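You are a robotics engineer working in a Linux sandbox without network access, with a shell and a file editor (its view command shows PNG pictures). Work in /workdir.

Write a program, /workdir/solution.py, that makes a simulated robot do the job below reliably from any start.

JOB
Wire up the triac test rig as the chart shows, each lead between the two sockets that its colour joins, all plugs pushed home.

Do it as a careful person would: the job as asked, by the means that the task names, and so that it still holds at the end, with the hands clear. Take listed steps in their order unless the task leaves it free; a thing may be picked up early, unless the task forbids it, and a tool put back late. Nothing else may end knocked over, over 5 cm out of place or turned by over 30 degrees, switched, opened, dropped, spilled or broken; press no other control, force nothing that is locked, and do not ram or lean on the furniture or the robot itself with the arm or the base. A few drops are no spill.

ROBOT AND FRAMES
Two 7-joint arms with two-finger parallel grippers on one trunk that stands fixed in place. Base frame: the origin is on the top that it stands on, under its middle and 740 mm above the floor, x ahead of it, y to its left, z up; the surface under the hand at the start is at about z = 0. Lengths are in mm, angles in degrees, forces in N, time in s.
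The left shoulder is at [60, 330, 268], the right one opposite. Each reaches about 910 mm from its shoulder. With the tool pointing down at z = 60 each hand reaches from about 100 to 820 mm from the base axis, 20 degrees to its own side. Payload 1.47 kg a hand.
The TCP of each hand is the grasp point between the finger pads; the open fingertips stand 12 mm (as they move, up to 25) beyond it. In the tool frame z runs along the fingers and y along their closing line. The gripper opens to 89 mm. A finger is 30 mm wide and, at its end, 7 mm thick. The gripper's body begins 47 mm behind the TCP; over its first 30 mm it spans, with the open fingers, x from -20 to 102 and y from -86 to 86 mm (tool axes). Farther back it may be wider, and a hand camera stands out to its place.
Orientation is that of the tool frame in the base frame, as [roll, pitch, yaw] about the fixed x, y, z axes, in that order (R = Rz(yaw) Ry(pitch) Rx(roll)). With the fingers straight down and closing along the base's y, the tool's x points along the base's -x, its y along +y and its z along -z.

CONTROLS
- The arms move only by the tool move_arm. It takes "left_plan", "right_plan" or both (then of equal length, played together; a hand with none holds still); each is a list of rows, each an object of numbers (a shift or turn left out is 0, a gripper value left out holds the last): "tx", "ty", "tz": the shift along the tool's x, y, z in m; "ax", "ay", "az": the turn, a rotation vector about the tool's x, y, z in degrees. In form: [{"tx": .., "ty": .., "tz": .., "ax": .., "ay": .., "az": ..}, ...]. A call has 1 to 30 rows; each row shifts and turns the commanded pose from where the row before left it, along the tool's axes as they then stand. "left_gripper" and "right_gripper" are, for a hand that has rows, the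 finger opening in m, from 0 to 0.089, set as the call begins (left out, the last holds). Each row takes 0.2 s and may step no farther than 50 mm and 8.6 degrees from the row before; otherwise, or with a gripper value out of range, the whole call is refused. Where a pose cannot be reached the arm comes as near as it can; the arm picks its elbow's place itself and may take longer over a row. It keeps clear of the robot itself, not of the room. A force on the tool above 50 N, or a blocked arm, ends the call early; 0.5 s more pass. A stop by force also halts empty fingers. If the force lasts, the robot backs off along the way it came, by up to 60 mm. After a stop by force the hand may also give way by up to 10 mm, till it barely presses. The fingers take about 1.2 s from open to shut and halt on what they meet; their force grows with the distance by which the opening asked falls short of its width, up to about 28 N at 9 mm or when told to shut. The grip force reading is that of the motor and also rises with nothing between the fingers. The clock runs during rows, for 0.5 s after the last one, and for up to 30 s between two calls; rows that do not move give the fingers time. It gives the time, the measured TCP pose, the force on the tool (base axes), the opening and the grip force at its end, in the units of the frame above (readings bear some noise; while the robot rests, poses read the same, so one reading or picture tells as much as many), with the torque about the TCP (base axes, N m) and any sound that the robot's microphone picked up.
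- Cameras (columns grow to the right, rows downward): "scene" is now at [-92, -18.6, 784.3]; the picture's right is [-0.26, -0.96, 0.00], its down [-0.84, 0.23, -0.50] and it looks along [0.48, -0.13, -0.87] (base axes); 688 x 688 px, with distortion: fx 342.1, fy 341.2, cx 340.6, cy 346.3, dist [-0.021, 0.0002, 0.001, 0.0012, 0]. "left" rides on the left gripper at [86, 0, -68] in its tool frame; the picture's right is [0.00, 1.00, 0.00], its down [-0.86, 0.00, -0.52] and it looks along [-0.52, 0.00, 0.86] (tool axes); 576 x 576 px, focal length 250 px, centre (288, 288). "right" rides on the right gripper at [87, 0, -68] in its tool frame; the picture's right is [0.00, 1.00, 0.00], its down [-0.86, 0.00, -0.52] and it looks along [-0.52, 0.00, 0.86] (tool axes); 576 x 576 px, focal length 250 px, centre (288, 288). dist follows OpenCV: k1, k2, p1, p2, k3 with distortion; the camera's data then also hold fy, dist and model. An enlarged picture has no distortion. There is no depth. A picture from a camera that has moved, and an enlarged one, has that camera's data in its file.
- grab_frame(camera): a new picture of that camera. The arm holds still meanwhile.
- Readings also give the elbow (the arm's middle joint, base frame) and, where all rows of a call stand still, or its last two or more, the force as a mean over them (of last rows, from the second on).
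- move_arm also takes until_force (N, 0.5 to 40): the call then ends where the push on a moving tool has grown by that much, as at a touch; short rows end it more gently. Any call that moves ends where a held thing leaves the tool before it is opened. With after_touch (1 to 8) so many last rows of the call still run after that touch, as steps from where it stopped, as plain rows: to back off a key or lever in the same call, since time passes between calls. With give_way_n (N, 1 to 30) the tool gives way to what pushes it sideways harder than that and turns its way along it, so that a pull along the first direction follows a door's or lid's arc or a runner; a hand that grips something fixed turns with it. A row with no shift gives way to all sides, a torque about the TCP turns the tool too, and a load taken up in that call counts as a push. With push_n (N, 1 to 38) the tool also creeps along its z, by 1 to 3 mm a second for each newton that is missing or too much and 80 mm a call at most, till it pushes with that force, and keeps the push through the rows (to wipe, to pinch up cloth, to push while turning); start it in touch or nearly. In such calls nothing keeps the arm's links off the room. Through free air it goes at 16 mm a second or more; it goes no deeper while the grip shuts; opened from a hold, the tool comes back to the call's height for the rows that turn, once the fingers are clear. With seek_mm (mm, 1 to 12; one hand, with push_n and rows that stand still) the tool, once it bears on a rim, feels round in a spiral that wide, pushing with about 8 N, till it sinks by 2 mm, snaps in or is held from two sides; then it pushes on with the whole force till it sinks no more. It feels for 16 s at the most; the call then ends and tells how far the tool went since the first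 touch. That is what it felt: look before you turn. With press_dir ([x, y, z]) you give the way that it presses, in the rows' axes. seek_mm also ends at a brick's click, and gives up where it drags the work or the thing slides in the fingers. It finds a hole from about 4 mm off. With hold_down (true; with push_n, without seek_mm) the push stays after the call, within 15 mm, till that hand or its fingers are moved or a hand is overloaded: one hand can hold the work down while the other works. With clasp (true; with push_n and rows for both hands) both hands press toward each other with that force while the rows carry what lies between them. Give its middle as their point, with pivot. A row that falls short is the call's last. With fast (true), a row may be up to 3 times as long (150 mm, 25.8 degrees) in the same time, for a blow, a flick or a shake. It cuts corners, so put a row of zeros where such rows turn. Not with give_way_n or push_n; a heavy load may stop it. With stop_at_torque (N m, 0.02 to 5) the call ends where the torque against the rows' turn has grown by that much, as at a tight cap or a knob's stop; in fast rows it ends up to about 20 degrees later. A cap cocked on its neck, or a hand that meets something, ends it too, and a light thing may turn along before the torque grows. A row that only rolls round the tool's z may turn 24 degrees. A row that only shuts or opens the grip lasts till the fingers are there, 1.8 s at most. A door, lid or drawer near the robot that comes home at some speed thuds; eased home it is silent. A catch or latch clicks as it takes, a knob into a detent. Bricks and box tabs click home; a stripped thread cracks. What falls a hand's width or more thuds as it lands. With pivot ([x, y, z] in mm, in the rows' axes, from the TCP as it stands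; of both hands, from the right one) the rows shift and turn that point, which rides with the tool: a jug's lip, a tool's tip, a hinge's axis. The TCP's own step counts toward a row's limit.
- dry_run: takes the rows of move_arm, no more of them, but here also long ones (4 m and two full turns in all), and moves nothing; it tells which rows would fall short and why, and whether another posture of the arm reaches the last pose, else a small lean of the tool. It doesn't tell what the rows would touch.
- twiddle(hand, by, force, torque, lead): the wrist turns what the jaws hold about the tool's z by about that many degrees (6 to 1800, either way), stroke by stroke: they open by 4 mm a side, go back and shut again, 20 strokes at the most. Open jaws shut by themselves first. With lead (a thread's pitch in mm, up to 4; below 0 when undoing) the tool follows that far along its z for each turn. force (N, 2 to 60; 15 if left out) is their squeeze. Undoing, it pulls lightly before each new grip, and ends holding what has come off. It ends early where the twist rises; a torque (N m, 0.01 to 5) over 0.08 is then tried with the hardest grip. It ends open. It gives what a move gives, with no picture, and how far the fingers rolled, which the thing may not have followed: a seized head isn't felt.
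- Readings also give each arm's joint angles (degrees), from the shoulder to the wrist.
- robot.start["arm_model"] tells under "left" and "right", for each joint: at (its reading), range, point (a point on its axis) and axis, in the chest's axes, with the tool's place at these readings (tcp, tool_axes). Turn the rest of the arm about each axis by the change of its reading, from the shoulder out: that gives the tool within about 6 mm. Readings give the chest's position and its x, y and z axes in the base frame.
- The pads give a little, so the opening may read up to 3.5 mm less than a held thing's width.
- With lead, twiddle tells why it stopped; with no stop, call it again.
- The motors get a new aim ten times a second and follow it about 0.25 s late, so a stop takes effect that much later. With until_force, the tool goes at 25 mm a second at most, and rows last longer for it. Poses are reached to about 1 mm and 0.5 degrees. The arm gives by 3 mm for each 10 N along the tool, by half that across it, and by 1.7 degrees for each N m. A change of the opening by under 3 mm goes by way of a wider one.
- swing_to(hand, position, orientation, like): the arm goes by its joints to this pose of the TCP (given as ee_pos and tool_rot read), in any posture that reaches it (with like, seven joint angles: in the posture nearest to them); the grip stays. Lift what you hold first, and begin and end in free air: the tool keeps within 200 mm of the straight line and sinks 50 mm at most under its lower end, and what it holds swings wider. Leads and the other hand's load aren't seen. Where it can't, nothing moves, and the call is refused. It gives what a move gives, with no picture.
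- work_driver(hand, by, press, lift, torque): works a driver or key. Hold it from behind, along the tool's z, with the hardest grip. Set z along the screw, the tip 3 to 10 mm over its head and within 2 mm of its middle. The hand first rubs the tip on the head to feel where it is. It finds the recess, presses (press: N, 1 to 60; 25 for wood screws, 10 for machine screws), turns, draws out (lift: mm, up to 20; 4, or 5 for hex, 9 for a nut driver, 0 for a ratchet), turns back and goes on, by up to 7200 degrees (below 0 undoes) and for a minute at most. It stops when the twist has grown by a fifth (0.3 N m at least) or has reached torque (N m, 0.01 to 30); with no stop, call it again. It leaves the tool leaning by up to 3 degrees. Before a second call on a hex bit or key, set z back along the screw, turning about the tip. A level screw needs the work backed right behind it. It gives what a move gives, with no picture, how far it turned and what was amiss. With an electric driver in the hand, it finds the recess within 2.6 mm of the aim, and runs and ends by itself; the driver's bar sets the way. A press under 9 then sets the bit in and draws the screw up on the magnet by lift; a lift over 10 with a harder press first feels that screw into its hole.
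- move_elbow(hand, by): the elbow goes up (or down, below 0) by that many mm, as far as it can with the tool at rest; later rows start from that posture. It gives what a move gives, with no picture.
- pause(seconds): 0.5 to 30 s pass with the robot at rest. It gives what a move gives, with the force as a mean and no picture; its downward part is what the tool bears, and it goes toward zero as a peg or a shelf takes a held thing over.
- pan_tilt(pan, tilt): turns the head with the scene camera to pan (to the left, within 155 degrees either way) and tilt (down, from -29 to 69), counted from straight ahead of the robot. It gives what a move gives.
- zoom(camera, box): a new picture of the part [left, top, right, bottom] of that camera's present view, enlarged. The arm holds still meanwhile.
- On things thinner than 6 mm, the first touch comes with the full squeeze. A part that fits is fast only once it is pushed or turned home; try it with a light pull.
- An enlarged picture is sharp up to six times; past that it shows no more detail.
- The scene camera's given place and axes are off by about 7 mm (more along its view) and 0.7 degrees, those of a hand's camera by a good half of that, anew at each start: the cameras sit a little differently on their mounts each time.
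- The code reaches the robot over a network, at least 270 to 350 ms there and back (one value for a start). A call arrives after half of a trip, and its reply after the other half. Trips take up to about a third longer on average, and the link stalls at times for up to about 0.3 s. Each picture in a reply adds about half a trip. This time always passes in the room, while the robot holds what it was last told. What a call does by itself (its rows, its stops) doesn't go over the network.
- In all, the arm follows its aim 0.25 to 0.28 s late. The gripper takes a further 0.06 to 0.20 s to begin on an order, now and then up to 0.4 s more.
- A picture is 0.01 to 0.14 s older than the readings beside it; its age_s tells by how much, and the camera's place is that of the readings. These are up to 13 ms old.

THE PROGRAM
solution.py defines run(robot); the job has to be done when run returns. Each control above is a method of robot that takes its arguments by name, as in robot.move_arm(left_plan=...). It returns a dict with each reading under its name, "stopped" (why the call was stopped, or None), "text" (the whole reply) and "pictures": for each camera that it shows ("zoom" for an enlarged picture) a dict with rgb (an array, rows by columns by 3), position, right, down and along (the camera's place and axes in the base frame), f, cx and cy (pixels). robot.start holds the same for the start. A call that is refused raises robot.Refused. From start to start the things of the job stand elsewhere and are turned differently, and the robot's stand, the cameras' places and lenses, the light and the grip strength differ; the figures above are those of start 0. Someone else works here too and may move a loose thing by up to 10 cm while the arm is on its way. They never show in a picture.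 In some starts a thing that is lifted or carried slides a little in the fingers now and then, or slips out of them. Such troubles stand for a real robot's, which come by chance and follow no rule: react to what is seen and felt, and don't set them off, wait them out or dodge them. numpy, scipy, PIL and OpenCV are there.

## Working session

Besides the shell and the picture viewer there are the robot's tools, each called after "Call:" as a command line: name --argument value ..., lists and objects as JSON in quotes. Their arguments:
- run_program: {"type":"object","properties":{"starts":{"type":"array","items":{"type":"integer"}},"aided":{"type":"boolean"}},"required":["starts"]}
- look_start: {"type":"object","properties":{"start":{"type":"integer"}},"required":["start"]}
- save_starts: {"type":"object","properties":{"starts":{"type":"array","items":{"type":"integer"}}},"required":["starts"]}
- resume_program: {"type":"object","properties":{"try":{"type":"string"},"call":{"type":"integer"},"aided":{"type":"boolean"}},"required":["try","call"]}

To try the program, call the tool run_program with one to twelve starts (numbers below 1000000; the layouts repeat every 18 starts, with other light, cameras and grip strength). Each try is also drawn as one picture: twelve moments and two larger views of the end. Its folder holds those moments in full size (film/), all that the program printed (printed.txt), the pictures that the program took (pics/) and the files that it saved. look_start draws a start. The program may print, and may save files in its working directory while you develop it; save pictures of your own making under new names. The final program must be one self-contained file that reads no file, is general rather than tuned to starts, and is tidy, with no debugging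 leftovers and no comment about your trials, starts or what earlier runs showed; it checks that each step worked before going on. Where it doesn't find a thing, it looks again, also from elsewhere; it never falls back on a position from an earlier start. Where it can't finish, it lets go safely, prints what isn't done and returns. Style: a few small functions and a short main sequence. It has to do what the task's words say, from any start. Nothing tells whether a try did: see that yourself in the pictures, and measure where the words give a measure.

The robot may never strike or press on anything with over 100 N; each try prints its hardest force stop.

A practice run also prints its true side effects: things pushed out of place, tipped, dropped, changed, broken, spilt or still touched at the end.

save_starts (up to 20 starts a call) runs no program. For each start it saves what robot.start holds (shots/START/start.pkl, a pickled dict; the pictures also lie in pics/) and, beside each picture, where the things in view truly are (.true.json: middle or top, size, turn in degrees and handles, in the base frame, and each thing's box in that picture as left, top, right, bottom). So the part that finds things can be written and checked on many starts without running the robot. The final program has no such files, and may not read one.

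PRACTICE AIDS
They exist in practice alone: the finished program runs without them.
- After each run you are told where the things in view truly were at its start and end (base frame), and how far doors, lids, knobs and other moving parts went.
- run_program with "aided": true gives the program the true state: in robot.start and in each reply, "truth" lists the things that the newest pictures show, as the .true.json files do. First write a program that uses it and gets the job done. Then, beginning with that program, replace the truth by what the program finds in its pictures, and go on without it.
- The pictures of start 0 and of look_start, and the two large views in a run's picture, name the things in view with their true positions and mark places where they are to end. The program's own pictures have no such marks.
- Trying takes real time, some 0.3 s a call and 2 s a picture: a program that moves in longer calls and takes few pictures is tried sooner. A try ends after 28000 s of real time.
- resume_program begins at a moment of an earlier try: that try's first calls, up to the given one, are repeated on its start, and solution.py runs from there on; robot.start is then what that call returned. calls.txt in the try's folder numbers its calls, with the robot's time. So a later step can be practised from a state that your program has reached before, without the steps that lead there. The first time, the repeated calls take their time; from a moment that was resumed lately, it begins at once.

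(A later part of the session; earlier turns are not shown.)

Call:
run_program --starts '[0,1,11,13,16,17,6,8,10,12,9,15]' --aided true

```text
start 0: the program ran to its end; ended at 1805 s after 736 calls; force stops 0; side effects: none; picture: runs/022_start0/film.png
truly, at the start (base frame, mm): black lead middle [484.0, 129.0, 3.0]; black plug middle [386.0, 146.0, 6.0], turned -89.0 degrees; black plug middle [386.0, 108.0, 6.0], turned -89.0 degrees; blue lead middle [303.0, 0.0, 3.0]; blue plug middle [205.0, 19.0, 6.0], turned -90.0 degrees; blue plug middle [205.0, -19.0, 6.0], turned -90.0 degrees; green lead middle [405.0, 26.0, 3.0]; green plug middle [308.0, 50.0, 6.0], turned -93.0 degrees; green plug middle [307.0, 12.0, 6.0], turned -93.0 degrees; red lead middle [291.0, -301.0, 3.0]; red plug middle [193.0, -276.0, 6.0], turned -89.0 degrees; red plug middle [194.0, -314.0, 6.0], turned -89.0 degrees; yellow lead middle [351.0, -400.0, 4.0]; yellow plug middle [251.0, -392.0, 6.0], turned -85.0 degrees; yellow plug middle [258.0, -430.0, 6.0], turned -84.0 degrees; purple lead middle [346.0, -447.0, 4.0]
truly, at the end (base frame, mm): black lead middle [484.0, 129.0, 3.0]; black plug middle [386.0, 146.0, 6.0], turned -89.0 degrees; black plug middle [386.0, 108.0, 6.0], turned -89.0 degrees; blue lead middle [405.0, -97.0, 88.0]; blue plug middle [354.0, -68.0, 58.0], turned -102.0 degrees; blue plug middle [353.0, -144.0, 58.0], turned -82.0 degrees; green lead middle [397.0, -136.0, 133.0]; green plug middle [354.0, -106.0, 58.0], turned -102.0 degrees; green plug middle [352.0, -182.0, 58.0], turned -81.0 degrees; red lead middle [471.0, -161.0, 70.0]; red plug middle [429.0, -108.0, 58.0], turned -171.0 degrees; red plug middle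 [426.0, -222.0, 58.0], turned -12.0 degrees; yellow lead middle [487.0, -193.0, 61.0]; yellow plug middle [428.0, -146.0, 60.0], turned -75.0 degrees; purple lead middle [416.0, 6.0, 32.0]; purple plug middle [482.0, -69.0, 58.0], turned -149.0 degrees
^^^^^^^^^^^^^^
<run_path>.Cap: time cap

start 1: the program ran to its end; ended at 1420 s after 603 calls; force stops 0; side effects: none; picture: runs/022_start1/film.png
truly, at the start (base frame, mm): black lead middle [358.0, 200.0, 3.0]; black plug middle [270.0, 246.0, 6.0], turned -106.0 degrees; black plug middle [259.0, 209.0, 6.0], turned -106.0 degrees; blue lead middle [455.0, 103.0, 3.0]; blue plug middle [359.0, 115.0, 6.0], turned -86.0 degrees; blue plug middle [362.0, 77.0, 6.0], turned -86.0 degrees; green lead middle [244.0, -112.0, 3.0]; green plug middle [174.0, -42.0, 6.0], turned -124.0 degrees; green plug middle [152.0, -74.0, 6.0], turned -124.0 degrees; red lead middle [357.0, -234.0, 3.0]; red plug middle [260.0, -254.0, 6.0], turned -67.0 degrees; red plug middle [274.0, -289.0, 6.0], turned -67.0 degrees; yellow lead middle [253.0, -310.0, 3.0]; yellow plug middle [153.0, -292.0, 6.0], turned -69.0 degrees; yellow plug middle [167.0, -327.0, 6.0], turned -69.0 degrees; purple lead middle [363.0, -372.0, 3.0]
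truly, at the end (base frame, mm): black lead middle [323.0, -62.0, 108.0]; black plug middle [319.0, -154.0, 58.0], turned -12.0 degrees; black plug middle [401.0, -5.0, 61.0], turned 166.0 degrees; blue lead middle [375.0, -31.0, 85.0]; blue plug middle [326.0, -2.0, 58.0], turned 168.0 degrees; blue plug middle [323.0, -77.0, 58.0], turned 7.0 degrees; green lead middle [292.0, -85.0, 86.0]; green plug middle [321.0, -115.0, 58.0], turned 99.0 degrees; green plug middle [324.0, -39.0, 58.0], turned -103.0 degrees; red lead middle [442.0, -89.0, 69.0]; red plug middle [399.0, -43.0, 58.0], turned -82.0 degrees; red plug middle [394.0, -157.0, 58.0], turned -14.0 degrees; yellow lead middle [439.0, -142.0, 77.0]; yellow plug middle [397.0, -81.0, 58.0], turned -172.0 degrees; yellow plug middle [393.0, -195.0, 58.0], turned -13.0 degrees; purple lead middle [396.0, -191.0, 115.0]
All leads are plugged in.

start 11: the program ran to its end; ended at 1803 s after 782 calls; force stops 0; side effects: rig purple lead a is still touched; rig purple lead b is still touched; picture: runs/022_start11/film.png
truly, at the start (base frame, mm): black lead middle [243.0, 96.0, 3.0]; black plug middle [145.0, 112.0, 6.0], turned -88.0 degrees; black plug middle [146.0, 74.0, 6.0], turned -88.0 degrees; blue lead middle [388.0, 144.0, 3.0]; blue plug middle [293.0, 171.0, 6.0], turned -95.0 degrees; blue plug middle [289.0, 133.0, 6.0], turned -95.0 degrees; green lead middle [269.0, 43.0, 3.0]; green plug middle [181.0, 19.0, 6.0], turned -78.0 degrees; green plug middle [188.0, -18.0, 6.0], turned -78.0 degrees; red lead middle [251.0, -252.0, 3.0]; red plug middle [176.0, -183.0, 6.0], turned -110.0 degrees; red plug middle [164.0, -219.0, 6.0], turned -110.0 degrees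; yellow lead middle [288.0, -349.0, 4.0]; yellow plug middle [208.0, -289.0, 6.0], turned -114.0 degrees; yellow plug middle [191.0, -325.0, 6.0], turned -117.0 degrees; purple lead middle [313.0, -354.0, 4.0]
truly, at the end (base frame, mm): black lead middle [243.0, 102.0, 3.0]; black plug middle [145.0, 112.0, 6.0], turned -88.0 degrees; black plug middle [146.0, 74.0, 6.0], turned -86.0 degrees; blue lead middle [360.0, -43.0, 111.0]; blue plug middle [307.0, -10.0, 58.0], turned -93.0 degrees; blue plug middle [304.0, -86.0, 58.0], turned -92.0 degrees; green lead middle [333.0, -89.0, 128.0]; green plug middle [305.0, -48.0, 58.0], turned 168.0 degrees; green plug middle [303.0, -125.0, 58.0], turned 8.0 degrees; red lead middle [266.0, 41.0, 15.0]; red plug middle [361.0, 46.0, 7.0], turned -6.0 degrees; red plug middle [253.0, 110.0, 6.0], turned 50.0 degrees; yellow lead middle [241.0, 90.0, 17.0]; yellow plug middle [333.0, 133.0, 7.0], turned 105.0 degrees; yellow plug middle [292.0, 88.0, 11.0], turned 5.0 degrees; purple lead middle [384.0, -39.0, 488.0]
^^^^^^^^^^^^^^
<run_path>.Cap: time cap

start 13: the program ran to its end; ended at 1802 s after 729 calls; force stops 0; side effects: rig purple lead is still touched; picture: runs/022_start13/film.png
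truly, at the start (base frame, mm): black lead middle [461.0, 194.0, 3.0]; black plug middle [373.0, 239.0, 6.0], turned -107.0 degrees; black plug middle [362.0, 203.0, 6.0], turned -107.0 degrees; blue lead middle [392.0, 157.0, 3.0]; blue plug middle [292.0, 171.0, 6.0], turned -74.0 degrees; blue plug middle [302.0, 134.0, 6.0], turned -74.0 degrees; green lead middle [287.0, 47.0, 3.0]; green plug middle [191.0, 62.0, 6.0], turned -92.0 degrees; green plug middle [189.0, 24.0, 6.0], turned -92.0 degrees; red lead middle [261.0, -223.0, 3.0]; red plug middle [162.0, -208.0, 6.0], turned -64.0 degrees; red plug middle [179.0, -243.0, 6.0], turned -64.0 degrees; yellow lead middle [324.0, -293.0, 3.0]; yellow plug middle [225.0, -305.0, 6.0], turned -72.0 degrees; yellow plug middle [237.0, -341.0, 6.0], turned -72.0 degrees; purple lead middle [450.0, -455.0, 3.0]
truly, at the end (base frame, mm): black lead middle [314.0, -58.0, 77.0]; black plug middle [317.0, -149.0, 58.0], turned -8.0 degrees; black plug middle [385.0, 6.0, 58.0], turned 171.0 degrees; blue lead middle [359.0, -34.0, 76.0]; blue plug middle [310.0, 3.0, 58.0], turned 173.0 degrees; blue plug middle [314.0, -73.0, 58.0], turned 11.0 degrees; green lead middle [290.0, -96.0, 75.0]; green plug middle [316.0, -111.0, 58.0], turned -77.0 degrees; green plug middle [312.0, -35.0, 58.0], turned 172.0 degrees; red lead middle [424.0, -85.0, 78.0]; red plug middle [387.0, -32.0, 58.0], turned -165.0 degrees; red plug middle [392.0, -146.0, 58.0], turned -7.0 degrees; yellow lead middle [445.0, -130.0, 85.0]; yellow plug middle [389.0, -70.0, 58.0], turned -77.0 degrees; yellow plug middle [394.0, -184.0, 58.0], turned -97.0 degrees; purple lead middle [317.0, -126.0, 75.0]
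^^^^^^^^^^^^^^
<run_path>.Cap: time cap

start 16: the program ran to its end; ended at 1741 s after 723 calls; force stops 0; side effects: none; picture: runs/022_start16/film.png
truly, at the start (base frame, mm): black lead middle [295.0, 162.0, 3.0]; black plug middle [201.0, 192.0, 6.0], turned -98.0 degrees; black plug middle [194.0, 154.0, 6.0], turned -95.0 degrees; blue lead middle [368.0, 147.0, 4.0]; blue plug middle [270.0, 174.0, 6.0], turned -97.0 degrees; blue plug middle [273.0, 134.0, 6.0], turned -95.0 degrees; green lead middle [458.0, 73.0, 3.0]; green plug middle [362.0, 84.0, 6.0], turned -87.0 degrees; green plug middle [364.0, 47.0, 6.0], turned -87.0 degrees; red lead middle [312.0, -248.0, 3.0]; red plug middle [210.0, -249.0, 6.0], turned -71.0 degrees; red plug middle [223.0, -285.0, 6.0], turned -71.0 degrees; yellow lead middle [471.0, -311.0, 3.0]; yellow plug middle [371.0, -314.0, 6.0], turned -77.0 degrees; yellow plug middle [379.0, -351.0, 6.0], turned -77.0 degrees; purple lead middle [267.0, -394.0, 3.0]
truly, at the end (base frame, mm): black lead middle [347.0, -68.0, 95.0]; black plug middle [345.0, -160.0, 58.0], turned -10.0 degrees; black plug middle [422.0, -9.0, 58.0], turned 169.0 degrees; blue lead middle [400.0, -48.0, 93.0]; blue plug middle [347.0, -8.0, 58.0], turned 170.0 degrees; blue plug middle [346.0, -84.0, 58.0], turned -11.0 degrees; green lead middle [394.0, -85.0, 96.0]; green plug middle [346.0, -46.0, 58.0], turned 81.0 degrees; green plug middle [345.0, -122.0, 58.0], turned -1.0 degrees; red lead middle [469.0, -101.0, 69.0]; red plug middle [421.0, -47.0, 58.0], turned -70.0 degrees; red plug middle [420.0, -161.0, 58.0], turned -10.0 degrees; yellow lead middle [466.0, -143.0, 68.0]; yellow plug middle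 [421.0, -85.0, 58.0], turned -80.0 degrees; yellow plug middle [419.0, -199.0, 58.0], turned -10.0 degrees; purple lead middle [422.0, -197.0, 112.0]
All leads are plugged in.

start 17: the program ran to its end; ended at 1679 s after 695 calls; force stops 0; side effects: none; picture: runs/022_start17/film.png
truly, at the start (base frame, mm): black lead middle [331.0, 288.0, 3.0]; black plug middle [233.0, 265.0, 6.0], turned -61.0 degrees; black plug middle [251.0, 232.0, 6.0], turned -61.0 degrees; blue lead middle [485.0, 103.0, 3.0]; blue plug middle [405.0, 162.0, 6.0], turned -115.0 degrees; blue plug middle [389.0, 127.0, 6.0], turned -115.0 degrees; green lead middle [354.0, 86.0, 3.0]; green plug middle [255.0, 98.0, 6.0], turned -84.0 degrees; green plug middle [259.0, 60.0, 6.0], turned -84.0 degrees; red lead middle [353.0, -253.0, 3.0]; red plug middle [254.0, -259.0, 6.0], turned -76.0 degrees; red plug middle [263.0, -296.0, 6.0], turned -76.0 degrees; yellow lead middle [281.0, -324.0, 3.0]; yellow plug middle [181.0, -307.0, 6.0], turned -85.0 degrees; yellow plug middle [184.0, -345.0, 6.0], turned -85.0 degrees; purple lead middle [398.0, -443.0, 3.0]
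truly, at the end (base frame, mm): black lead middle [385.0, -103.0, 108.0]; black plug middle [388.0, -9.0, 58.0], turned 169.0 degrees; black plug middle [310.0, -160.0, 58.0], turned -1.0 degrees; blue lead middle [366.0, -43.0, 93.0]; blue plug middle [313.0, -8.0, 58.0], turned 170.0 degrees; blue plug middle [312.0, -84.0, 58.0], turned 8.0 degrees; green lead middle [361.0, -74.0, 110.0]; green plug middle [313.0, -46.0, 58.0], turned 169.0 degrees; green plug middle [311.0, -122.0, 58.0], turned -81.0 degrees; red lead middle [436.0, -92.0, 78.0]; red plug middle [387.0, -47.0, 58.0], turned -70.0 degrees; red plug middle [385.0, -161.0, 58.0], turned -31.0 degrees; yellow lead middle [437.0, -137.0, 72.0]; yellow plug middle [387.0, -85.0, 58.0], turned -170.0 degrees; yellow plug middle [385.0, -199.0, 58.0], turned -14.0 degrees; purple lead middle [312.0, -133.0, 89.0]
Not done: the yellow lead.

start 6: the program ran to its end; ended at 1675 s after 687 calls; force stops 0; side effects: none; picture: runs/022_start6/film.png
truly, at the start (base frame, mm): black lead middle [274.0, 138.0, 6.0]; black plug middle [199.0, 205.0, 6.0], turned -117.0 degrees; black plug middle [182.0, 171.0, 6.0], turned -117.0 degrees; blue lead middle [414.0, 196.0, 3.0]; blue plug middle [314.0, 192.0, 6.0], turned -77.0 degrees; blue plug middle [323.0, 155.0, 6.0], turned -77.0 degrees; green lead middle [266.0, 64.0, 3.0]; green plug middle [167.0, 61.0, 6.0], turned -77.0 degrees; green plug middle [175.0, 24.0, 6.0], turned -77.0 degrees; red lead middle [307.0, -231.0, 3.0]; red plug middle [208.0, -234.0, 6.0], turned -77.0 degrees; red plug middle [216.0, -271.0, 6.0], turned -77.0 degrees; yellow lead middle [277.0, -304.0, 3.0]; yellow plug middle [182.0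, -333.0, 6.0], turned -62.0 degrees; purple lead middle [375.0, -370.0, 3.0]; purple plug middle [279.0, -398.0, 6.0], turned -63.0 degrees
truly, at the end (base frame, mm): black lead middle [342.0, -68.0, 106.0]; black plug middle [337.0, -160.0, 58.0], turned 6.0 degrees; black plug middle [424.0, -14.0, 58.0], turned 165.0 degrees; blue lead middle [388.0, -47.0, 85.0]; blue plug middle [349.0, -8.0, 58.0], turned 163.0 degrees; blue plug middle [343.0, -84.0, 58.0], turned -84.0 degrees; green lead middle [290.0, -76.0, 102.0]; green plug middle [340.0, -122.0, 58.0], turned 7.0 degrees; green plug middle [346.0, -46.0, 58.0], turned 165.0 degrees; red lead middle [460.0, -99.0, 68.0]; red plug middle [421.0, -52.0, 58.0], turned -86.0 degrees; red plug middle [412.0, -166.0, 58.0], turned -15.0 degrees; yellow lead middle [457.0, -146.0, 77.0]; yellow plug middle [418.0, -90.0, 58.0], turned -94.0 degrees; yellow plug middle [409.0, -204.0, 58.0], turned -15.0 degrees; purple lead middle [405.0, -196.0, 128.0]
All leads are plugged in.

start 8: the program ran to its end; ended at 1805 s after 774 calls; force stops 0; side effects: rig blue lead a is still touched; picture: runs/022_start8/film.png
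truly, at the start (base frame, mm): black lead middle [294.0, 268.0, 3.0]; black plug middle [195.0, 266.0, 6.0], turned -78.0 degrees; black plug middle [202.0, 229.0, 6.0], turned -78.0 degrees; blue lead middle [269.0, 143.0, 3.0]; blue plug middle [171.0, 157.0, 6.0], turned -87.0 degrees; blue plug middle [172.0, 119.0, 6.0], turned -87.0 degrees; green lead middle [262.0, 68.0, 3.0]; green plug middle [173.0, 22.0, 6.0], turned -52.0 degrees; green plug middle [197.0, -8.0, 6.0], turned -52.0 degrees; red lead middle [247.0, -249.0, 3.0]; red plug middle [183.0, -173.0, 6.0], turned -129.0 degrees; red plug middle [159.0, -203.0, 6.0], turned -129.0 degrees; yellow lead middle [394.0, -369.0, 3.0]; yellow plug middle [305.0, -325.0, 6.0], turned -102.0 degrees; yellow plug middle [295.0, -362.0, 6.0], turned -106.0 degrees; purple lead middle [323.0, -366.0, 4.0]
truly, at the end (base frame, mm): black lead middle [320.0, -64.0, 96.0]; black plug middle [315.0, -156.0, 58.0], turned 6.0 degrees; black plug middle [400.0, -10.0, 58.0], turned 165.0 degrees; blue lead middle [421.0, -27.0, 376.0]; blue plug middle [441.0, -57.0, 464.0], turned -45.0 degrees; blue plug middle [426.0, -16.0, 230.0], turned -113.0 degrees; green lead middle [370.0, -86.0, 107.0]; green plug middle [323.0, -42.0, 58.0], turned -104.0 degrees; green plug middle [317.0, -118.0, 58.0], turned 4.0 degrees; red lead middle [348.0, -102.0, 74.0]; red plug middle [390.0, -161.0, 58.0], turned -12.0 degrees; red plug middle [398.0, -47.0, 58.0], turned -176.0 degrees; yellow lead middle [343.0, -137.0, 74.0]; yellow plug middle [387.0, -199.0, 58.0], turned -13.0 degrees; yellow plug middle [395.0, -85.0, 58.0], turned -177.0 degrees; purple lead middle [320.0, -122.0, 103.0]
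^^^^^^^^^^^^^^
<run_path>.Cap: time cap

start 10: the program ran to its end; ended at 1575 s after 646 calls; force stops 0; side effects: none; picture: runs/022_start10/film.png
truly, at the start (base frame, mm): black lead middle [391.0, 208.0, 3.0]; black plug middle [314.0, 270.0, 6.0], turned -120.0 degrees; black plug middle [295.0, 237.0, 6.0], turned -120.0 degrees; blue lead middle [511.0, 141.0, 3.0]; blue plug middle [421.0, 162.0, 6.0], turned -107.0 degrees; blue plug middle [410.0, 126.0, 6.0], turned -107.0 degrees; green lead middle [348.0, 108.0, 3.0]; green plug middle [247.0, 121.0, 6.0], turned -75.0 degrees; green plug middle [257.0, 85.0, 6.0], turned -75.0 degrees; red lead middle [442.0, -258.0, 3.0]; red plug middle [343.0, -269.0, 6.0], turned -72.0 degrees; red plug middle [355.0, -305.0, 6.0], turned -72.0 degrees; yellow lead middle [296.0, -360.0, 3.0]; yellow plug middle [228.0, -289.0, 6.0], turned -129.0 degrees; yellow plug middle [204.0, -319.0, 6.0], turned -129.0 degrees; purple lead middle [432.0, -460.0, 3.0]
truly, at the end (base frame, mm): black lead middle [314.0, -60.0, 88.0]; black plug middle [300.0, -150.0, 58.0], turned 9.0 degrees; black plug middle [380.0, -1.0, 58.0], turned -102.0 degrees; blue lead middle [350.0, -33.0, 81.0]; blue plug middle [305.0, 2.0, 58.0], turned 169.0 degrees; blue plug middle [303.0, -74.0, 58.0], turned 8.0 degrees; green lead middle [344.0, -85.0, 90.0]; green plug middle [304.0, -36.0, 58.0], turned 78.0 degrees; green plug middle [302.0, -112.0, 58.0], turned 8.0 degrees; red lead middle [422.0, -92.0, 68.0]; red plug middle [379.0, -39.0, 58.0], turned -172.0 degrees; red plug middle [375.0, -153.0, 58.0], turned -11.0 degrees; yellow lead middle [423.0, -132.0, 67.0]; yellow plug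 middle [378.0, -77.0, 58.0], turned -171.0 degrees; yellow plug middle [374.0, -191.0, 58.0], turned -12.0 degrees; purple lead middle [301.0, -130.0, 125.0]
All leads are plugged in.

start 12: the program ran to its end; ended at 1805 s after 707 calls; force stops 0; side effects: rig purple lead is still touched; picture: runs/022_start12/film.png
truly, at the start (base frame, mm): black lead middle [308.0, 187.0, 3.0]; black plug middle [214.0, 220.0, 6.0], turned -99.0 degrees; black plug middle [209.0, 182.0, 6.0], turned -99.0 degrees; blue lead middle [236.0, 110.0, 4.0]; blue plug middle [137.0, 111.0, 6.0], turned -78.0 degrees; blue plug middle [145.0, 74.0, 6.0], turned -78.0 degrees; green lead middle [313.0, 96.0, 3.0]; green plug middle [214.0, 91.0, 6.0], turned -77.0 degrees; green plug middle [222.0, 54.0, 6.0], turned -77.0 degrees; red lead middle [373.0, -281.0, 3.0]; red plug middle [275.0, -264.0, 6.0], turned -89.0 degrees; red plug middle [276.0, -302.0, 6.0], turned -89.0 degrees; yellow lead middle [247.0, -315.0, 5.0]; yellow plug middle [154.0, -274.0, 6.0], turned -83.0 degrees; yellow plug middle [159.0, -311.0, 6.0], turned -83.0 degrees; purple lead middle [270.0, -356.0, 3.0]
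truly, at the end (base frame, mm): black lead middle [369.0, -97.0, 103.0]; black plug middle [360.0, -6.0, 58.0], turned -99.0 degrees; black plug middle [289.0, -161.0, 58.0], turned -80.0 degrees; blue lead middle [242.0, -38.0, 63.0]; blue plug middle [287.0, -85.0, 58.0], turned 12.0 degrees; blue plug middle [285.0, -9.0, 58.0], turned 171.0 degrees; green lead middle [332.0, -73.0, 131.0]; green plug middle [286.0, -47.0, 58.0], turned -98.0 degrees; green plug middle [288.0, -123.0, 58.0], turned -79.0 degrees; red lead middle [319.0, -103.0, 69.0]; red plug middle [364.0, -158.0, 58.0], turned -8.0 degrees; red plug middle [361.0, -44.0, 58.0], turned -170.0 degrees; yellow lead middle [406.0, -151.0, 68.0]; yellow plug middle [362.0, -82.0, 58.0], turned -167.0 degrees; yellow plug middle [365.0, -196.0, 58.0], turned -18.0 degrees; purple lead middle [352.0, -187.0, 81.0]
^^^^^^^^^^^^^^
<run_path>.Cap: time cap

start 9: the program ran to its end; ended at 1803 s after 758 calls; force stops 0; side effects: none; picture: runs/022_start9/film.png
truly, at the start (base frame, mm): black lead middle [293.0, 120.0, 3.0]; black plug middle [198.0, 152.0, 6.0], turned -98.0 degrees; black plug middle [193.0, 114.0, 6.0], turned -98.0 degrees; blue lead middle [195.0, -17.0, 3.0]; blue plug middle [97.0, -35.0, 6.0], turned -69.0 degrees; blue plug middle [111.0, -70.0, 6.0], turned -69.0 degrees; green lead middle [376.0, -12.0, 3.0]; green plug middle [277.0, -5.0, 6.0], turned -83.0 degrees; green plug middle [281.0, -42.0, 6.0], turned -83.0 degrees; red lead middle [255.0, -385.0, 7.0]; red plug middle [175.0, -328.0, 6.0], turned -116.0 degrees; red plug middle [158.0, -362.0, 6.0], turned -116.0 degrees; yellow lead middle [335.0, -414.0, 3.0]; yellow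 plug middle [235.0, -414.0, 6.0], turned -79.0 degrees; yellow plug middle [243.0, -451.0, 6.0], turned -79.0 degrees; purple lead middle [196.0, -492.0, 3.0]
truly, at the end (base frame, mm): black lead middle [329.0, -155.0, 117.0]; black plug middle [324.0, -245.0, 58.0], turned 5.0 degrees; black plug middle [397.0, -92.0, 58.0], turned 179.0 degrees; blue lead middle [278.0, -121.0, 72.0]; blue plug middle [323.0, -169.0, 58.0], turned 12.0 degrees; blue plug middle [322.0, -93.0, 58.0], turned 170.0 degrees; green lead middle [400.0, -174.0, 121.0]; green plug middle [323.0, -131.0, 58.0], turned -98.0 degrees; green plug middle [379.0, -250.0, 67.0], turned -68.0 degrees; red lead middle [442.0, -182.0, 73.0]; red plug middle [398.0, -130.0, 58.0], turned -169.0 degrees; red plug middle [399.0, -244.0, 58.0], turned 9.0 degrees; yellow lead middle [317.0, -259.0, 74.0]; yellow plug middle [267.0, -334.0, 6.0], turned 23.0 degrees; yellow plug middle [398.0, -169.0, 59.0], turned -172.0 degrees; purple lead middle [396.0, -283.0, 95.0]
^^^^^^^^^^^^^^
<run_path>.Cap: time cap

start 15: the program did not end by itself; ended at 117 s after 55 calls; force stops 0; side effects: the physics blew up; rig black lead is still touched; rig blue lead is still touched; rig green lead is still touched; rig red lead is still touched; rig yellow lead is still touched; picture: runs/022_start15/film.png
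truly, at the start (base frame, mm): black lead middle [416.0, 56.0, 3.0]; black plug middle [322.0, 88.0, 6.0], turned -98.0 degrees; black plug middle [317.0, 50.0, 6.0], turned -98.0 degrees; blue lead middle [311.0, 32.0, 5.0]; blue plug middle [217.0, 58.0, 6.0], turned -97.0 degrees; blue plug middle [212.0, 20.0, 6.0], turned -97.0 degrees; green lead middle [350.0, -17.0, 3.0]; green plug middle [261.0, -62.0, 6.0], turned -52.0 degrees; green plug middle [285.0, -92.0, 6.0], turned -52.0 degrees; red lead middle [252.0, -317.0, 3.0]; red plug middle [163.0, -363.0, 6.0], turned -51.0 degrees; red plug middle [187.0, -393.0, 6.0], turned -51.0 degrees; yellow lead middle [230.0, -421.0, 3.0]; purple lead middle [219.0, -609.0, 3.0]; triac test rig middle [365.0, -259.0, 30.0], turned -94.0 degrees; wiring chart middle [600.0, -247.0, 133.0], turned -93.0 degrees
```

```bash
cd /workdir; ls; ls dev src runs | head -100; cat dev/sum.sh; wc -l src/*
```

```text
dev
pics
runs
shots
solution.py
src
start0
dev:
ab.py
base.py
build.sh
e1.py
e2.py
e3.py
e4.py
e5.py
e6.py
e7.py
h.py
kin.py
layouts.pkl
layouts.py
lib.py
log.py
mkres.py
mont.py
pushes.py
src_018
src_old1
sum.sh
survey.py
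t_balls.py
t_cal.py
t_cal2.py
t_catch.py
t_catch2.py
t_chart.py
t_close.py
t_close2.py
t_close3.py
t_col.py
t_g.py
t_grid.py
t_h2.py
t_hang.py
t_ins.py
t_ins2.py
t_kin.py
t_lay.py
t_like.py
t_mid.py
t_mv.py
t_plan0.py
t_plan1.py
t_plug.py
t_plug2.py
t_rest.py
t_rest2.py
t_trk.py
t_wall.py
t_z.py
v.py
vis.py
x1.py
x2.py

runs:
002_start1
003_start0
004_start1
005_start1
006_start0
007_start0
008_start0
009_start0
010_start1
010_start19
011_start1
011_start2
012_start0
012_start1
012_start2
012_start3
012_start4
012_start5
012_start6
012_start7
012_start8
013_start10
013_start11
013_start12
013_start13
013_start14
013_start15
013_start16
013_start17
013_start9
014_start0
014_start4
014_start5
015_start0
015_start1
015_start13
015_start14
015_start17
015_start3
015_start7
#!/bin/bash
# sum.sh run [starts]: setbacks and odd sounds
r=$1; shift; for d in $(ls -d /workdir/runs/${r}_start* | sort -V); do k=${d##*start}; if [ $# -gt 0 ] && [[ ! " $* " =~ " $k " ]]; then continue; fi; echo "== $k"; grep -E "LEAD|PRINT|pop|thud|PUSH False|Error|CAP|'until_force': (6|20)|REFUSED" $d/log.txt | sed -E "s/ +/ /g; s/move_arm //; s/the force on the tool changed by as much as was a.*\[/[/; s/PRINT [a-z]+ lead: //; s/LEAD ([a-z]+) .*/\U\1/; s/REFUSED swing_to.*/refused/; s/^\[([0-9]+) [0-9]+\]/\1/" | cut -c1-110 | awk '{n=$1; $1=""; if ($0==p) c++; else {if (c) printf " x%d", c+1; c=0; printf "%s%s%s", (NR>1?"; ":""), n, $0}; p=$0} END {if (c) printf " x%d", c+1; print ""}'; done
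  152 src/a_geom.py
  215 src/b_arm.py
  111 src/c_view.py
  222 src/d_cell.py
  114 src/e_plug.py
   94 src/f_look.py
  118 src/g_pick.py
  181 src/h_catch.py
  201 src/h_plug.py
  105 src/i_main.py
 1513 total
```

```bash
cd /workdir; cat src/a_geom.py src/b_arm.py src/c_view.py
```

```text
"""Wire up the triac test rig as its chart shows. Lengths in mm, angles in degrees, forces in N."""
from collections import Counter, namedtuple
from contextlib import suppress
from functools import cached_property, partial
from itertools import cycle, islice, product
from operator import itemgetter

import cv2
import numpy as np
from scipy import ndimage
from scipy.optimize import least_squares, linear_sum_assignment
from scipy.spatial.transform import Rotation
from scipy.special import expit

X, Y, Z = np.eye(3)
DOWN = np.diag([-1.0, 1.0, -1.0])

Pose = namedtuple("Pose", "at axes")
Box = namedtuple("Box", "at axes half")
first_item = itemgetter(0)


class Setback(Exception):
    """A step did not work out; the caller makes things safe and tries again."""


# ---------------------------------------------------------------- geometry

def unit(v):
    return v / np.linalg.norm(v, axis=-1, keepdims=True)


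def length(v):
    return float(np.linalg.norm(v))


def heading_of(v):
    return float(np.degrees(np.arctan2(v[1], v[0])))


def spin(vector):
    """Rotation matrix of a rotation vector in radians."""
    return cv2.Rodrigues(np.asarray(vector, float))[0]


def turn(axis, degrees):
    return spin(axis * np.radians(degrees))


def twist(axes):
    """Rotation vector, in radians, of a rotation matrix."""
    return cv2.Rodrigues(axes)[0].ravel()


def shifted(pose, by):
    return Pose(pose.at + by, pose.axes)


def compose(frame, pose):
    """A pose given in a frame, in the axes that the frame is given in."""
    return Pose(frame.at + frame.axes @ pose.at, frame.axes @ pose.axes)


def inverse(pose):
    return Pose(-pose.at @ pose.axes, pose.axes.T)


def backed(pose, by):
    """A tool's pose drawn back along its fingers."""
    return shifted(pose, -by * pose.axes[:, 2])


def raised(pose, height):
    return shifted(pose, (height - pose.at[2]) * Z)


def orbited(pose, spot, axis, degrees):
    return compose(Pose(spot, turn(axis, degrees)), shifted(pose, -spot))


def in_step(ways, step, swing=8.0):
    """Fill in ways of equally many poses with straight lines, in equally many steps of at most step mm."""
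    paths = [way[:1] for way in ways]
    for goals in list(zip(*ways))[1:]:
        moves = [(goal.at - path[-1].at, twist(path[-1].axes.T @ goal.axes)) for path, goal in zip(paths, goals)]
        n = int(max(max(length(shift) / step, np.degrees(length(roll)) / swing) for shift, roll in moves)) + 1
        for path, (shift, roll) in zip(paths, moves):
            at, axes = path[-1]
            path += [Pose(at + shift * k / n, axes @ spin(roll * k / n)) for k in range(1, n + 1)]
    return paths


def rows_along(path):
    """The rows of move_arm that lead from each pose to the next."""
    steps = [np.r_[(b.at - a.at) @ a.axes / 1000, np.degrees(twist(a.axes.T @ b.axes))] for a, b in zip(path, path[1:])]
    return [dict(zip(("tx", "ty", "tz", "ax", "ay", "az"), step.tolist())) for step in steps]


def gaps(points, boxes):
    """Signed distance of each point to the nearest box."""
    nearest = np.full(points.shape[:-1], 1e4)
    for box in boxes:
        d = np.abs((points - box.at) @ box.axes) - box.half
        nearest = np.minimum(nearest, np.linalg.norm(np.maximum(d, 0), axis=-1) + np.minimum(d.max(-1), 0))
    return nearest


# ---------------------------------------------------------------- the robot's body

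# The right arm with all joints at zero, from its shoulder; the left arm is its mirror image.
SHOULDER = np.array([60.0, -330.0, 268.0])
JOINTS = np.array([[0, 0, 0], [0, 0, 0], [0, 0, 293], [52.5, 0, 293], [-25, 0, 635.5], [-25, 0, 635.5],
                   [-101, 0, 732.5]])
TCP = Pose(np.array([-101, 0, 882.3]), np.diag([-1.0, -1.0, 1.0]))
LOW = np.array([-172, -110, -172, 45, -172, -90, -172])
HIGH = np.array([172, 112, 172, 172, 172, 170, 172])
# Balls that cover the arm: link, x, y, z, radius.
ARM_BALLS = np.array([
    [0, 0, 0, -10, 66], [1, 0, 52, 0, 60], [1, 0, 50, 70, 58], [1, 0, 15, 140, 56], [2, 5, 0, 215, 56],
    [2, 52, -20, 293, 58], [3, 52, 15, 293, 56], [3, 52, -78, 293, 62], [3, 25, -75, 350, 54],
    [3, -20, -55, 395, 52], [3, -25, 10, 395, 54], [3, -25, -5, 465, 48], [4, -25, -8, 530, 48],
    [4, -25, -40, 585, 48], [4, -25, -45, 635, 47], [5, -25, 10, 635, 48], [5, -95, 0, 625, 50],
    [5, -101, 0, 680, 48], [6, -101, 0, 735, 44]], float)
FOREARM = 12


def hand_balls(opening):
    """Balls that cover the hand, in tool axes: x, y, z, radius."""
    balls = [(90, 0, -82, 25), (60, 0, -105, 14), (-43, 0, -92, 18), (-43, 0, -110, 18)]
    balls += [(5, y, z, 28) for y in (-27, 0, 27) for z in (-73, -105)]
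    balls += [(x, y, -56, 11) for x in (-13, 23) for y in (-44, -22, 0, 22, 44)]
    for s in (-1, 1):
        y = opening / 2
        balls += [(x, s * (y + 3.5), z, 4) for x in (-11.5, 0, 11.5) for z in (22, 13)]
        balls += [(x, s * (y + 6), z, 7) for x in (-8.5, 8.5) for z in (4, -8)]
        balls += [(0, s * (y + dy), z, 15) for dy, z in ((10, -22), (25, -33), (38, -44))]
    return np.array(balls, float)


def apart(balls, others):
    """Least gap between two sets of balls, posture by posture."""
    d = np.linalg.norm(balls[:, :, None, :3] - others[:, None, :, :3], axis=-1)
    return (d - balls[:, :, None, 3] - others[:, None, :, 3]).min()


COLUMN = np.array([(60, -330, z, 62) for z in (20, 80, 140, 200)], float)
POLE = [Box(np.array([-70.0, 0, 430]), turn(Y, -10.5), np.array([22, 22, 360])),
        Box(np.array([0.0, 0, 65]), np.eye(3), np.array([52, 40, 70]))]
CAMERA = np.array([86.0, 0, -68])
CAMERA_AXES = np.array([[0, 1, 0], [-0.857, 0, -0.516], [-0.516, 0, 0.857]])
OPEN = 26.0
REST = {"left": np.array([5.0, -25, 0, 100, 0, 105, -150]), "right": np.array([-45.0, -22, 32, 55, 12, 115, 150])}


class Arm:
    """One arm: its model, its readings and its moves."""

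    def __init__(self, cell, side):
        self.cell, self.side = cell, side
        self.mirror = np.array([1, 1 if side == "right" else -1, 1])
        self.joint_axes = [Y if i % 2 else Z * self.mirror[1] for i in range(7)]
        self.camera_fix, self.white = np.zeros(6), 1.0
        self.outward = 75 if side == "left" else 285  # the heading toward the arm's own side of the rig
        self.hold = None    # the tool's pose in the frame of the plug that it holds
        self.ready = False  # whether that hold will do for plugging in

    def read(self, name):
        return np.array(self.cell.reply[f"{self.side}_{name}"], float)

    @property
    def pose(self):
        return Pose(self.read("ee_pos"), Rotation.from_euler("xyz", self.read("tool_rot"), True).as_matrix())

    @property
    def height(self):
        return self.read("ee_pos")[2]

    @property
    def joints(self):
        return self.read("joint angles")

    @property
    def other(self):
        return self.cell.right if self is self.cell.left else self.cell.left

    @property
    def plug(self):
        return compose(self.pose, inverse(self.hold))

    def carrying(self, *plugs):
        """The tool's poses that put the held plug in these poses."""
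        return [compose(plug, self.hold) for plug in plugs]

    def links(self, q):
        """Origin and axes of each link, and the tool's pose."""
        at, axes, frames = SHOULDER * self.mirror, np.eye(3), []
        for point, axis, angle in zip(JOINTS, self.joint_axes, q):
            turned = axes @ turn(axis, angle)
            at, axes = at + (axes - turned) @ point, turned
            frames.append(Pose(at, axes))
        return frames, Pose(at + axes @ TCP.at, axes @ TCP.axes)

    def jacobian(self, frames, tool):
        axes = np.array([f.axes @ a for f, a in zip(frames, self.joint_axes)])
        levers = np.array([tool.at - f.at - f.axes @ p for f, p in zip(frames, JOINTS)]) / 1000
        return np.c_[np.cross(axes, levers), axes].T

    def solve(self, q, goal, rounds=6):
        """The posture that takes the tool to goal with the least joint motion from q, or None."""
        for _ in range(rounds):
            frames, tool = self.links(q)
            miss = np.r_[(goal.at - tool.at) / 1000, twist(goal.axes @ tool.axes.T)]
            if length(miss) < 1e-3:
                return q
            jac = self.jacobian(frames, tool)
            step = jac.T @ np.linalg.solve(jac @ jac.T + 1e-4 * np.eye(6), miss)
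            q = q + np.degrees(step) * min(1.0, 0.5 / np.abs(step).max())
        return None

    def balls(self, q, opening):
        """The balls of arm and hand in a posture, in the base frame."""
        frames, tool = self.links(q)
        arm = [frames[int(b[0])].at + frames[int(b[0])].axes @ (b[1:4] * self.mirror) for b in ARM_BALLS]
        hand = hand_balls(opening)
        return np.c_[np.r_[arm, tool.at + hand[:, :3] @ tool.axes.T], np.r_[ARM_BALLS[:, 4], hand[:, 3]]]

    def room(self, postures, opening=OPEN, beside=None):
        """The least spare room in these postures, with the other arm as it stands or in the postures beside."""
        if any(q is None or (q < LOW).any() or (q > HIGH).any() for q in postures + (beside or [])):
            return -1e3
        other = self.other
        balls = np.array([self.balls(q, opening) for q in postures])
        bodies = np.array([np.r_[other.balls(q, OPEN), COLUMN * np.r_[other.mirror, 1]] for q in beside or [other.joints]])
        own = np.concatenate([balls[:, :5], np.tile(COLUMN * np.r_[self.mirror, 1], (len(balls), 1, 1))], 1)
        spare = gaps(balls[..., :3], self.cell.obstacles()) - balls[..., 3]
        return min(spare[:, :len(ARM_BALLS)].min() - 8, apart(balls, bodies) - 20,
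                   apart(balls[:, FOREARM:], own) - 15, 35 if spare.min() > 0 else spare.min())

    def follow(self, q, path):
        """The postures that the arm will pass through from q along a path; None from where it falls short."""
        postures = []
        for goal in path:
            reached = None if q is None else self.solve(q, goal)
            q = reached if reached is not None and np.abs(reached - q).max() < 22 else None
            postures.append(q)
        return postures

    def swivels(self):
        """Chains of postures that move the elbow and leave the tool where it is, the shortest first."""
        yield [self.joints]
        idle = np.linalg.svd(self.jacobian(*self.links(self.joints)))[2][-1]
        chains = [([self.joints], 30 * idle), ([self.joints], -30 * idle)]
        for chain, step in chains:
            q = self.solve(chain[-1] + step, self.pose)
            if len(chain) < 5 and self.room([q]) > 0:
                chains.append((chain + [q], 30 * unit(q - chain[-1])))
                yield chain + [q]

    def track(self, path, opening, beside):
        """How to move the elbow so that the tool can follow a path, and the postures on that path; or None."""
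        for chain in self.swivels():
            postures = self.follow(chain[-1], path[1:])
            if self.room(postures, opening, beside) > 0:
                return chain[1:], postures
        return None

    def can_go(self, way):
        """Whether the tool could go this way if the other arm were out of it."""
        return bool(self.track(*in_step([[self.pose] + way], 25), OPEN - 2, [REST[self.other.side]]))

    def postures(self, goal):
        """Postures that reach goal with room to spare, the most comfortable first."""
        reach = (goal.at - 250 * goal.axes[:, 2]) * self.mirror - SHOULDER
        upright = turn(Z, heading_of(reach)) @ turn(Y, length(reach[:2]) / 8 - 50)
        found = []
        for swivel in (1, -12, 12, -24, 24, -40, 40):
            shoulder = Rotation.from_matrix(turn(unit(reach), swivel) @ upright).as_euler("ZYZ", True)
            q = np.r_[shoulder if abs(shoulder[2]) < 90 else shoulder * [1, -1, 1] + [180, 0, 180], 105, 0, 70, 0]
            rest = self.links(q)[1].axes.T @ goal.axes
            q[6] = self.mirror[1] * np.degrees(np.arctan2(rest[1, 0] - rest[0, 1], rest[0, 0] + rest[1, 1]))
            q = self.solve(q, goal, 30)
            if q is not None:
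                q = (q + 180) % 360 - 180
                room = self.room([q])
                if room > 0:
                    found.append((0.8 * abs(q[2]) + abs(q[4]) / 2 + 3 * max(abs(q[6]) - 150, 0) - 4 * min(room, 15), q))
        return [q for _, q in sorted(found, key=first_item)]

    def entries(self, way, opening=OPEN):
        """The postures at the first of these poses from which the arm can go on through the others."""
        path, = in_step([way], 25)
        return (q for q in self.postures(way[0])
                if self.room(self.follow(q, path), opening) > 0 and any(self.routes([q])))

    def can_swing(self, start, goal):
        return self.room(list(np.linspace(start, goal, 14)[1:])) > min(0, self.room([start]) - 1)

    def routes(self, postures, detours=()):
        """Ways to swing to one of the postures: straight there or, with an empty hand, by way of rest or a detour."""
        for vias, q in product([[]] if self.hold else [[], [REST[self.side]], *detours], postures):
            stops = [self.joints, *vias, q]
            if all(map(self.can_swing, stops, stops[1:])):
                yield stops[1:]

    def swing(self, postures, detours=()):
        """Go by the joints to the first of the postures that can be reached."""
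        if not any(all(map(self.swing_to, stops)) for stops in self.routes(postures, detours)):
            raise Setback(f"the {self.side} arm finds no way")

    def swing_to(self, q):
        return np.abs(q - self.joints).max() < 2 or self.take_posture(self.links(q)[1], q)

    def take_posture(self, goal, q):
        angles = Rotation.from_matrix(goal.axes).as_euler("xyz", True)
        with suppress(Setback):
            return not self.cell.call("swing_to", hand=self.side, position=goal.at.tolist(),
                                      orientation=angles.tolist(), like=q.tolist())["stopped"]
        return False

    def relax(self):
        """After a push or a pull: let later moves start from where the tool is, not from where it was aiming."""
        self.take_posture(self.pose, self.joints)

    def rest(self):
        guesses = (self.joints + REST[self.side]) / 2 + self.cell.chance.normal(0, 30, (120, 7))
        self.swing([REST[self.side]], [[q] for q in guesses if self.links(q)[1].at[2] > 300])

    def reach(self, goals):
        """Swing to the first of the tool's poses that can be reached, if possible with the wrist far from its stop."""
        cramped = []
        for postures in map(self.postures, goals):
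            cramped += [q for q in postures if abs(q[6]) >= 155]
            with suppress(Setback):
                return self.swing([q for q in postures if abs(q[6]) < 155])
        return self.swing(cramped)

    def play(self, rows, **options):
        return self.cell.play({self: rows}, **options)

    def move(self, *way, **options):
        return self.cell.move({self: list(way)}, **options)

    def press(self, rows, force, **options):
        self.play([{}] * rows, push_n=force, press_dir=(-Z @ self.pose.axes).tolist(), **options)
        self.relax()

    def grip(self, opening):
        self.play([{}], **{f"{self.side}_gripper": opening / 1000})

    def holds(self):
        return 2.5 < self.read("opening") < 30 and self.read("gripper_force") > 10

    def snap(self, spot, half):
        """A picture from the hand's camera, enlarged to half mm round a spot."""
        self.play([{}])
        at, axes = self.pose
        eye = dict(zip(("right", "down", "along"), CAMERA_AXES @ axes.T), position=at + axes @ CAMERA,
                   f=250.0, cx=288, cy=288)
        picture = self.cell.zoom(self.side, View(eye, self.camera_fix), 576, spot, half)
        return View(picture, self.camera_fix, white=self.white)


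def looking(spot, distance, yaws=(0, 30, -30, 60), leans=(0, 15, -15, 30), tilt=0):
    """Poses of the tool that have the spot in the middle of the camera's free view."""
    for lean, yaw in product(leans, yaws):
        axes = turn(Z, yaw) @ turn(Y, lean) @ turn(X, tilt) @ DOWN
        yield Pose(spot - axes @ (CAMERA + distance * np.array([-0.17, 0, 0.98])), axes)


# ---------------------------------------------------------------- pictures

# Hues are log(red / green) and log(blue / green), with the rig's panel taken as white.
HUES = {"red": (0.96, 0.01), "yellow": (0.21, -1.24), "green": (-0.82, -0.51), "blue": (-0.45, 0.64),
        "purple": (0.54, 0.86)}
BLACK_HUE, TABLE_HUE = np.array([-0.02, 0.06]), np.array([-0.15, 0.15])
COLOURS = [*HUES, "black"]


class View:
    """A picture with its camera; fix is the camera's error, as a shift and a turn in its own axes."""

    def __init__(self, picture, fix=np.zeros(6), on_hand=True, white=1.0):
        self.picture, self.on_hand, self.white = picture, on_hand, white
        self.f, self.middle = picture["f"], np.array([picture["cx"], picture["cy"]]) - 0.5
        self.correct(fix)

    def correct(self, fix):
        axes = np.array([self.picture[k] for k in ("right", "down", "along")], float).T
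        self.at, self.axes = self.picture["position"] + axes @ fix[:3], axes @ spin(np.radians(fix[3:]))

    def slopes(self, points):
        d = (points - self.at) @ self.axes
        return d[..., :2] / np.maximum(d[..., 2:], 1.0)

    def sees(self, points):
        """Whether the points are in the picture and clear of the hand's own fingers."""
        slopes = self.slopes(points)
        pixels = slopes * self.f + self.middle
        inside = ((pixels > 1) & (pixels < self.picture["rgb"].shape[0] - 2)).all(-1)
        return inside & (slopes[..., 1] < 0.06) if self.on_hand else inside

    def sample(self, image, points):
        """The image's values at points given as rows by columns by 3."""
        pixels = (self.slopes(points) * self.f + self.middle).astype(np.float32)
        return cv2.remap(image, pixels, None, cv2.INTER_LINEAR, borderMode=cv2.BORDER_REPLICATE)

    def colours(self, points):
        return self.sample(self.picture["rgb"], points).astype(np.float32)

    @cached_property
    def likeness(self):
        """How much each pixel looks like each lead's colour and like the table, from 0 to 1."""
        rgb = cv2.GaussianBlur(self.picture["rgb"].astype(np.float32), (0, 0), 0.9) / self.white + 0.01
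        hue = np.log(rgb[..., ::2] / rgb[..., 1:2])
        maps = {"table": ramp(np.linalg.norm(hue - TABLE_HUE, axis=-1), 0.14, 0.07)}
        tint = hue - TABLE_HUE / 2
        strength = np.linalg.norm(tint, axis=-1)
        for colour, pure in HUES.items():
            pure = pure - TABLE_HUE / 2
            along = tint @ unit(pure)
            maps[colour] = ramp(along / length(pure), 0.25, 0.65) * ramp(along / (strength + 1e-6), 0.82, 0.92)
        bright = rgb.max(-1)
        around = cv2.morphologyEx(bright, cv2.MORPH_CLOSE, np.ones((int(40 * self.f / self.at[2]) | 1,) * 2, np.uint8))
        bluish = np.maximum((hue - BLACK_HUE) @ unit(TABLE_HUE - BLACK_HUE), 0)
        maps["black"] = ramp(bright / around + 1.6 * bluish, 0.7, 0.52) * ramp(strength, 0.33, 0.23)
        maps["table"] *= 1 - maps["black"]
        return {name: image.astype(np.float32) for name, image in maps.items()}

    def like(self, name, points):
        return self.sample(self.likeness[name], points) * self.sees(points)


def ramp(value, zero, one):
    return np.clip((value - zero) / (one - zero), 0, 1)


def sheet(middle, up, left, half, pitch):
    """Points over a flat patch, laid out like a picture of it."""
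    rows, columns = (np.arange(h, -h, -pitch) for h in half)
    return middle + rows[:, None, None] * up + columns[None, :, None] * left


def disc(diameter):
    n = int(diameter) | 1
    return cv2.getStructuringElement(cv2.MORPH_ELLIPSE, (n, n))


def round_marks(view, points, diameter):
    """The middles of the round dark or coloured marks on a pale flat patch."""
    pitch = length(points[0, 1] - points[0, 0])
    size = diameter / pitch
    grey = cv2.GaussianBlur(view.colours(points).min(-1), (0, 0), 0.6 / pitch)
    paper = cv2.morphologyEx(grey, cv2.MORPH_CLOSE, np.ones((int(size * 1.7) | 1,) * 2, np.uint8))
    ink = ndimage.binary_fill_holes(grey < 0.62 * paper) if diameter < 20 else grey < 0.62 * paper
    ink = cv2.morphologyEx((ink & view.sees(points)).astype(np.uint8), cv2.MORPH_OPEN, disc(size * 0.6))
    _, _, stats, middles = cv2.connectedComponentsWithStats(ink)
    good = (np.abs(np.log(stats[:, 2:4] / size)) < 0.35).all(1)
    down, across = points[1, 0] - points[0, 0], points[0, 1] - points[0, 0]
    return points[0, 0] + middles[good, 1:] * down + middles[good, :1] * across


def two_rows(marks, up, left, pitch):
    """The twelve marks that stand like the sockets, the back row first and from the left; or None."""
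    terms = np.array([(1, row, column) for row in (0, 1) for column in range(6)], float)
    best, least = None, 0.08 * pitch
    for first, last in product(marks, marks):
        step = (last - first) / 5
        if not (0.8 < length(step) / pitch < 1.25 and -step @ left > 0.7 * length(step)):
            continue
        back = np.cross(np.cross(up, left), step)
        chosen = terms @ [first, -1.95 * back, step]
        for _ in range(2):
            found = marks[np.linalg.norm(chosen[:, None] - marks, axis=-1).argmin(1)]
            chosen = terms @ np.linalg.lstsq(terms, found, rcond=None)[0]
        miss = np.linalg.norm(chosen - found, axis=1).max()
        if miss < least and 1.6 < length(found[6] - found[0]) / length(step) < 2.3:
            best, least = found, miss
    return best
```

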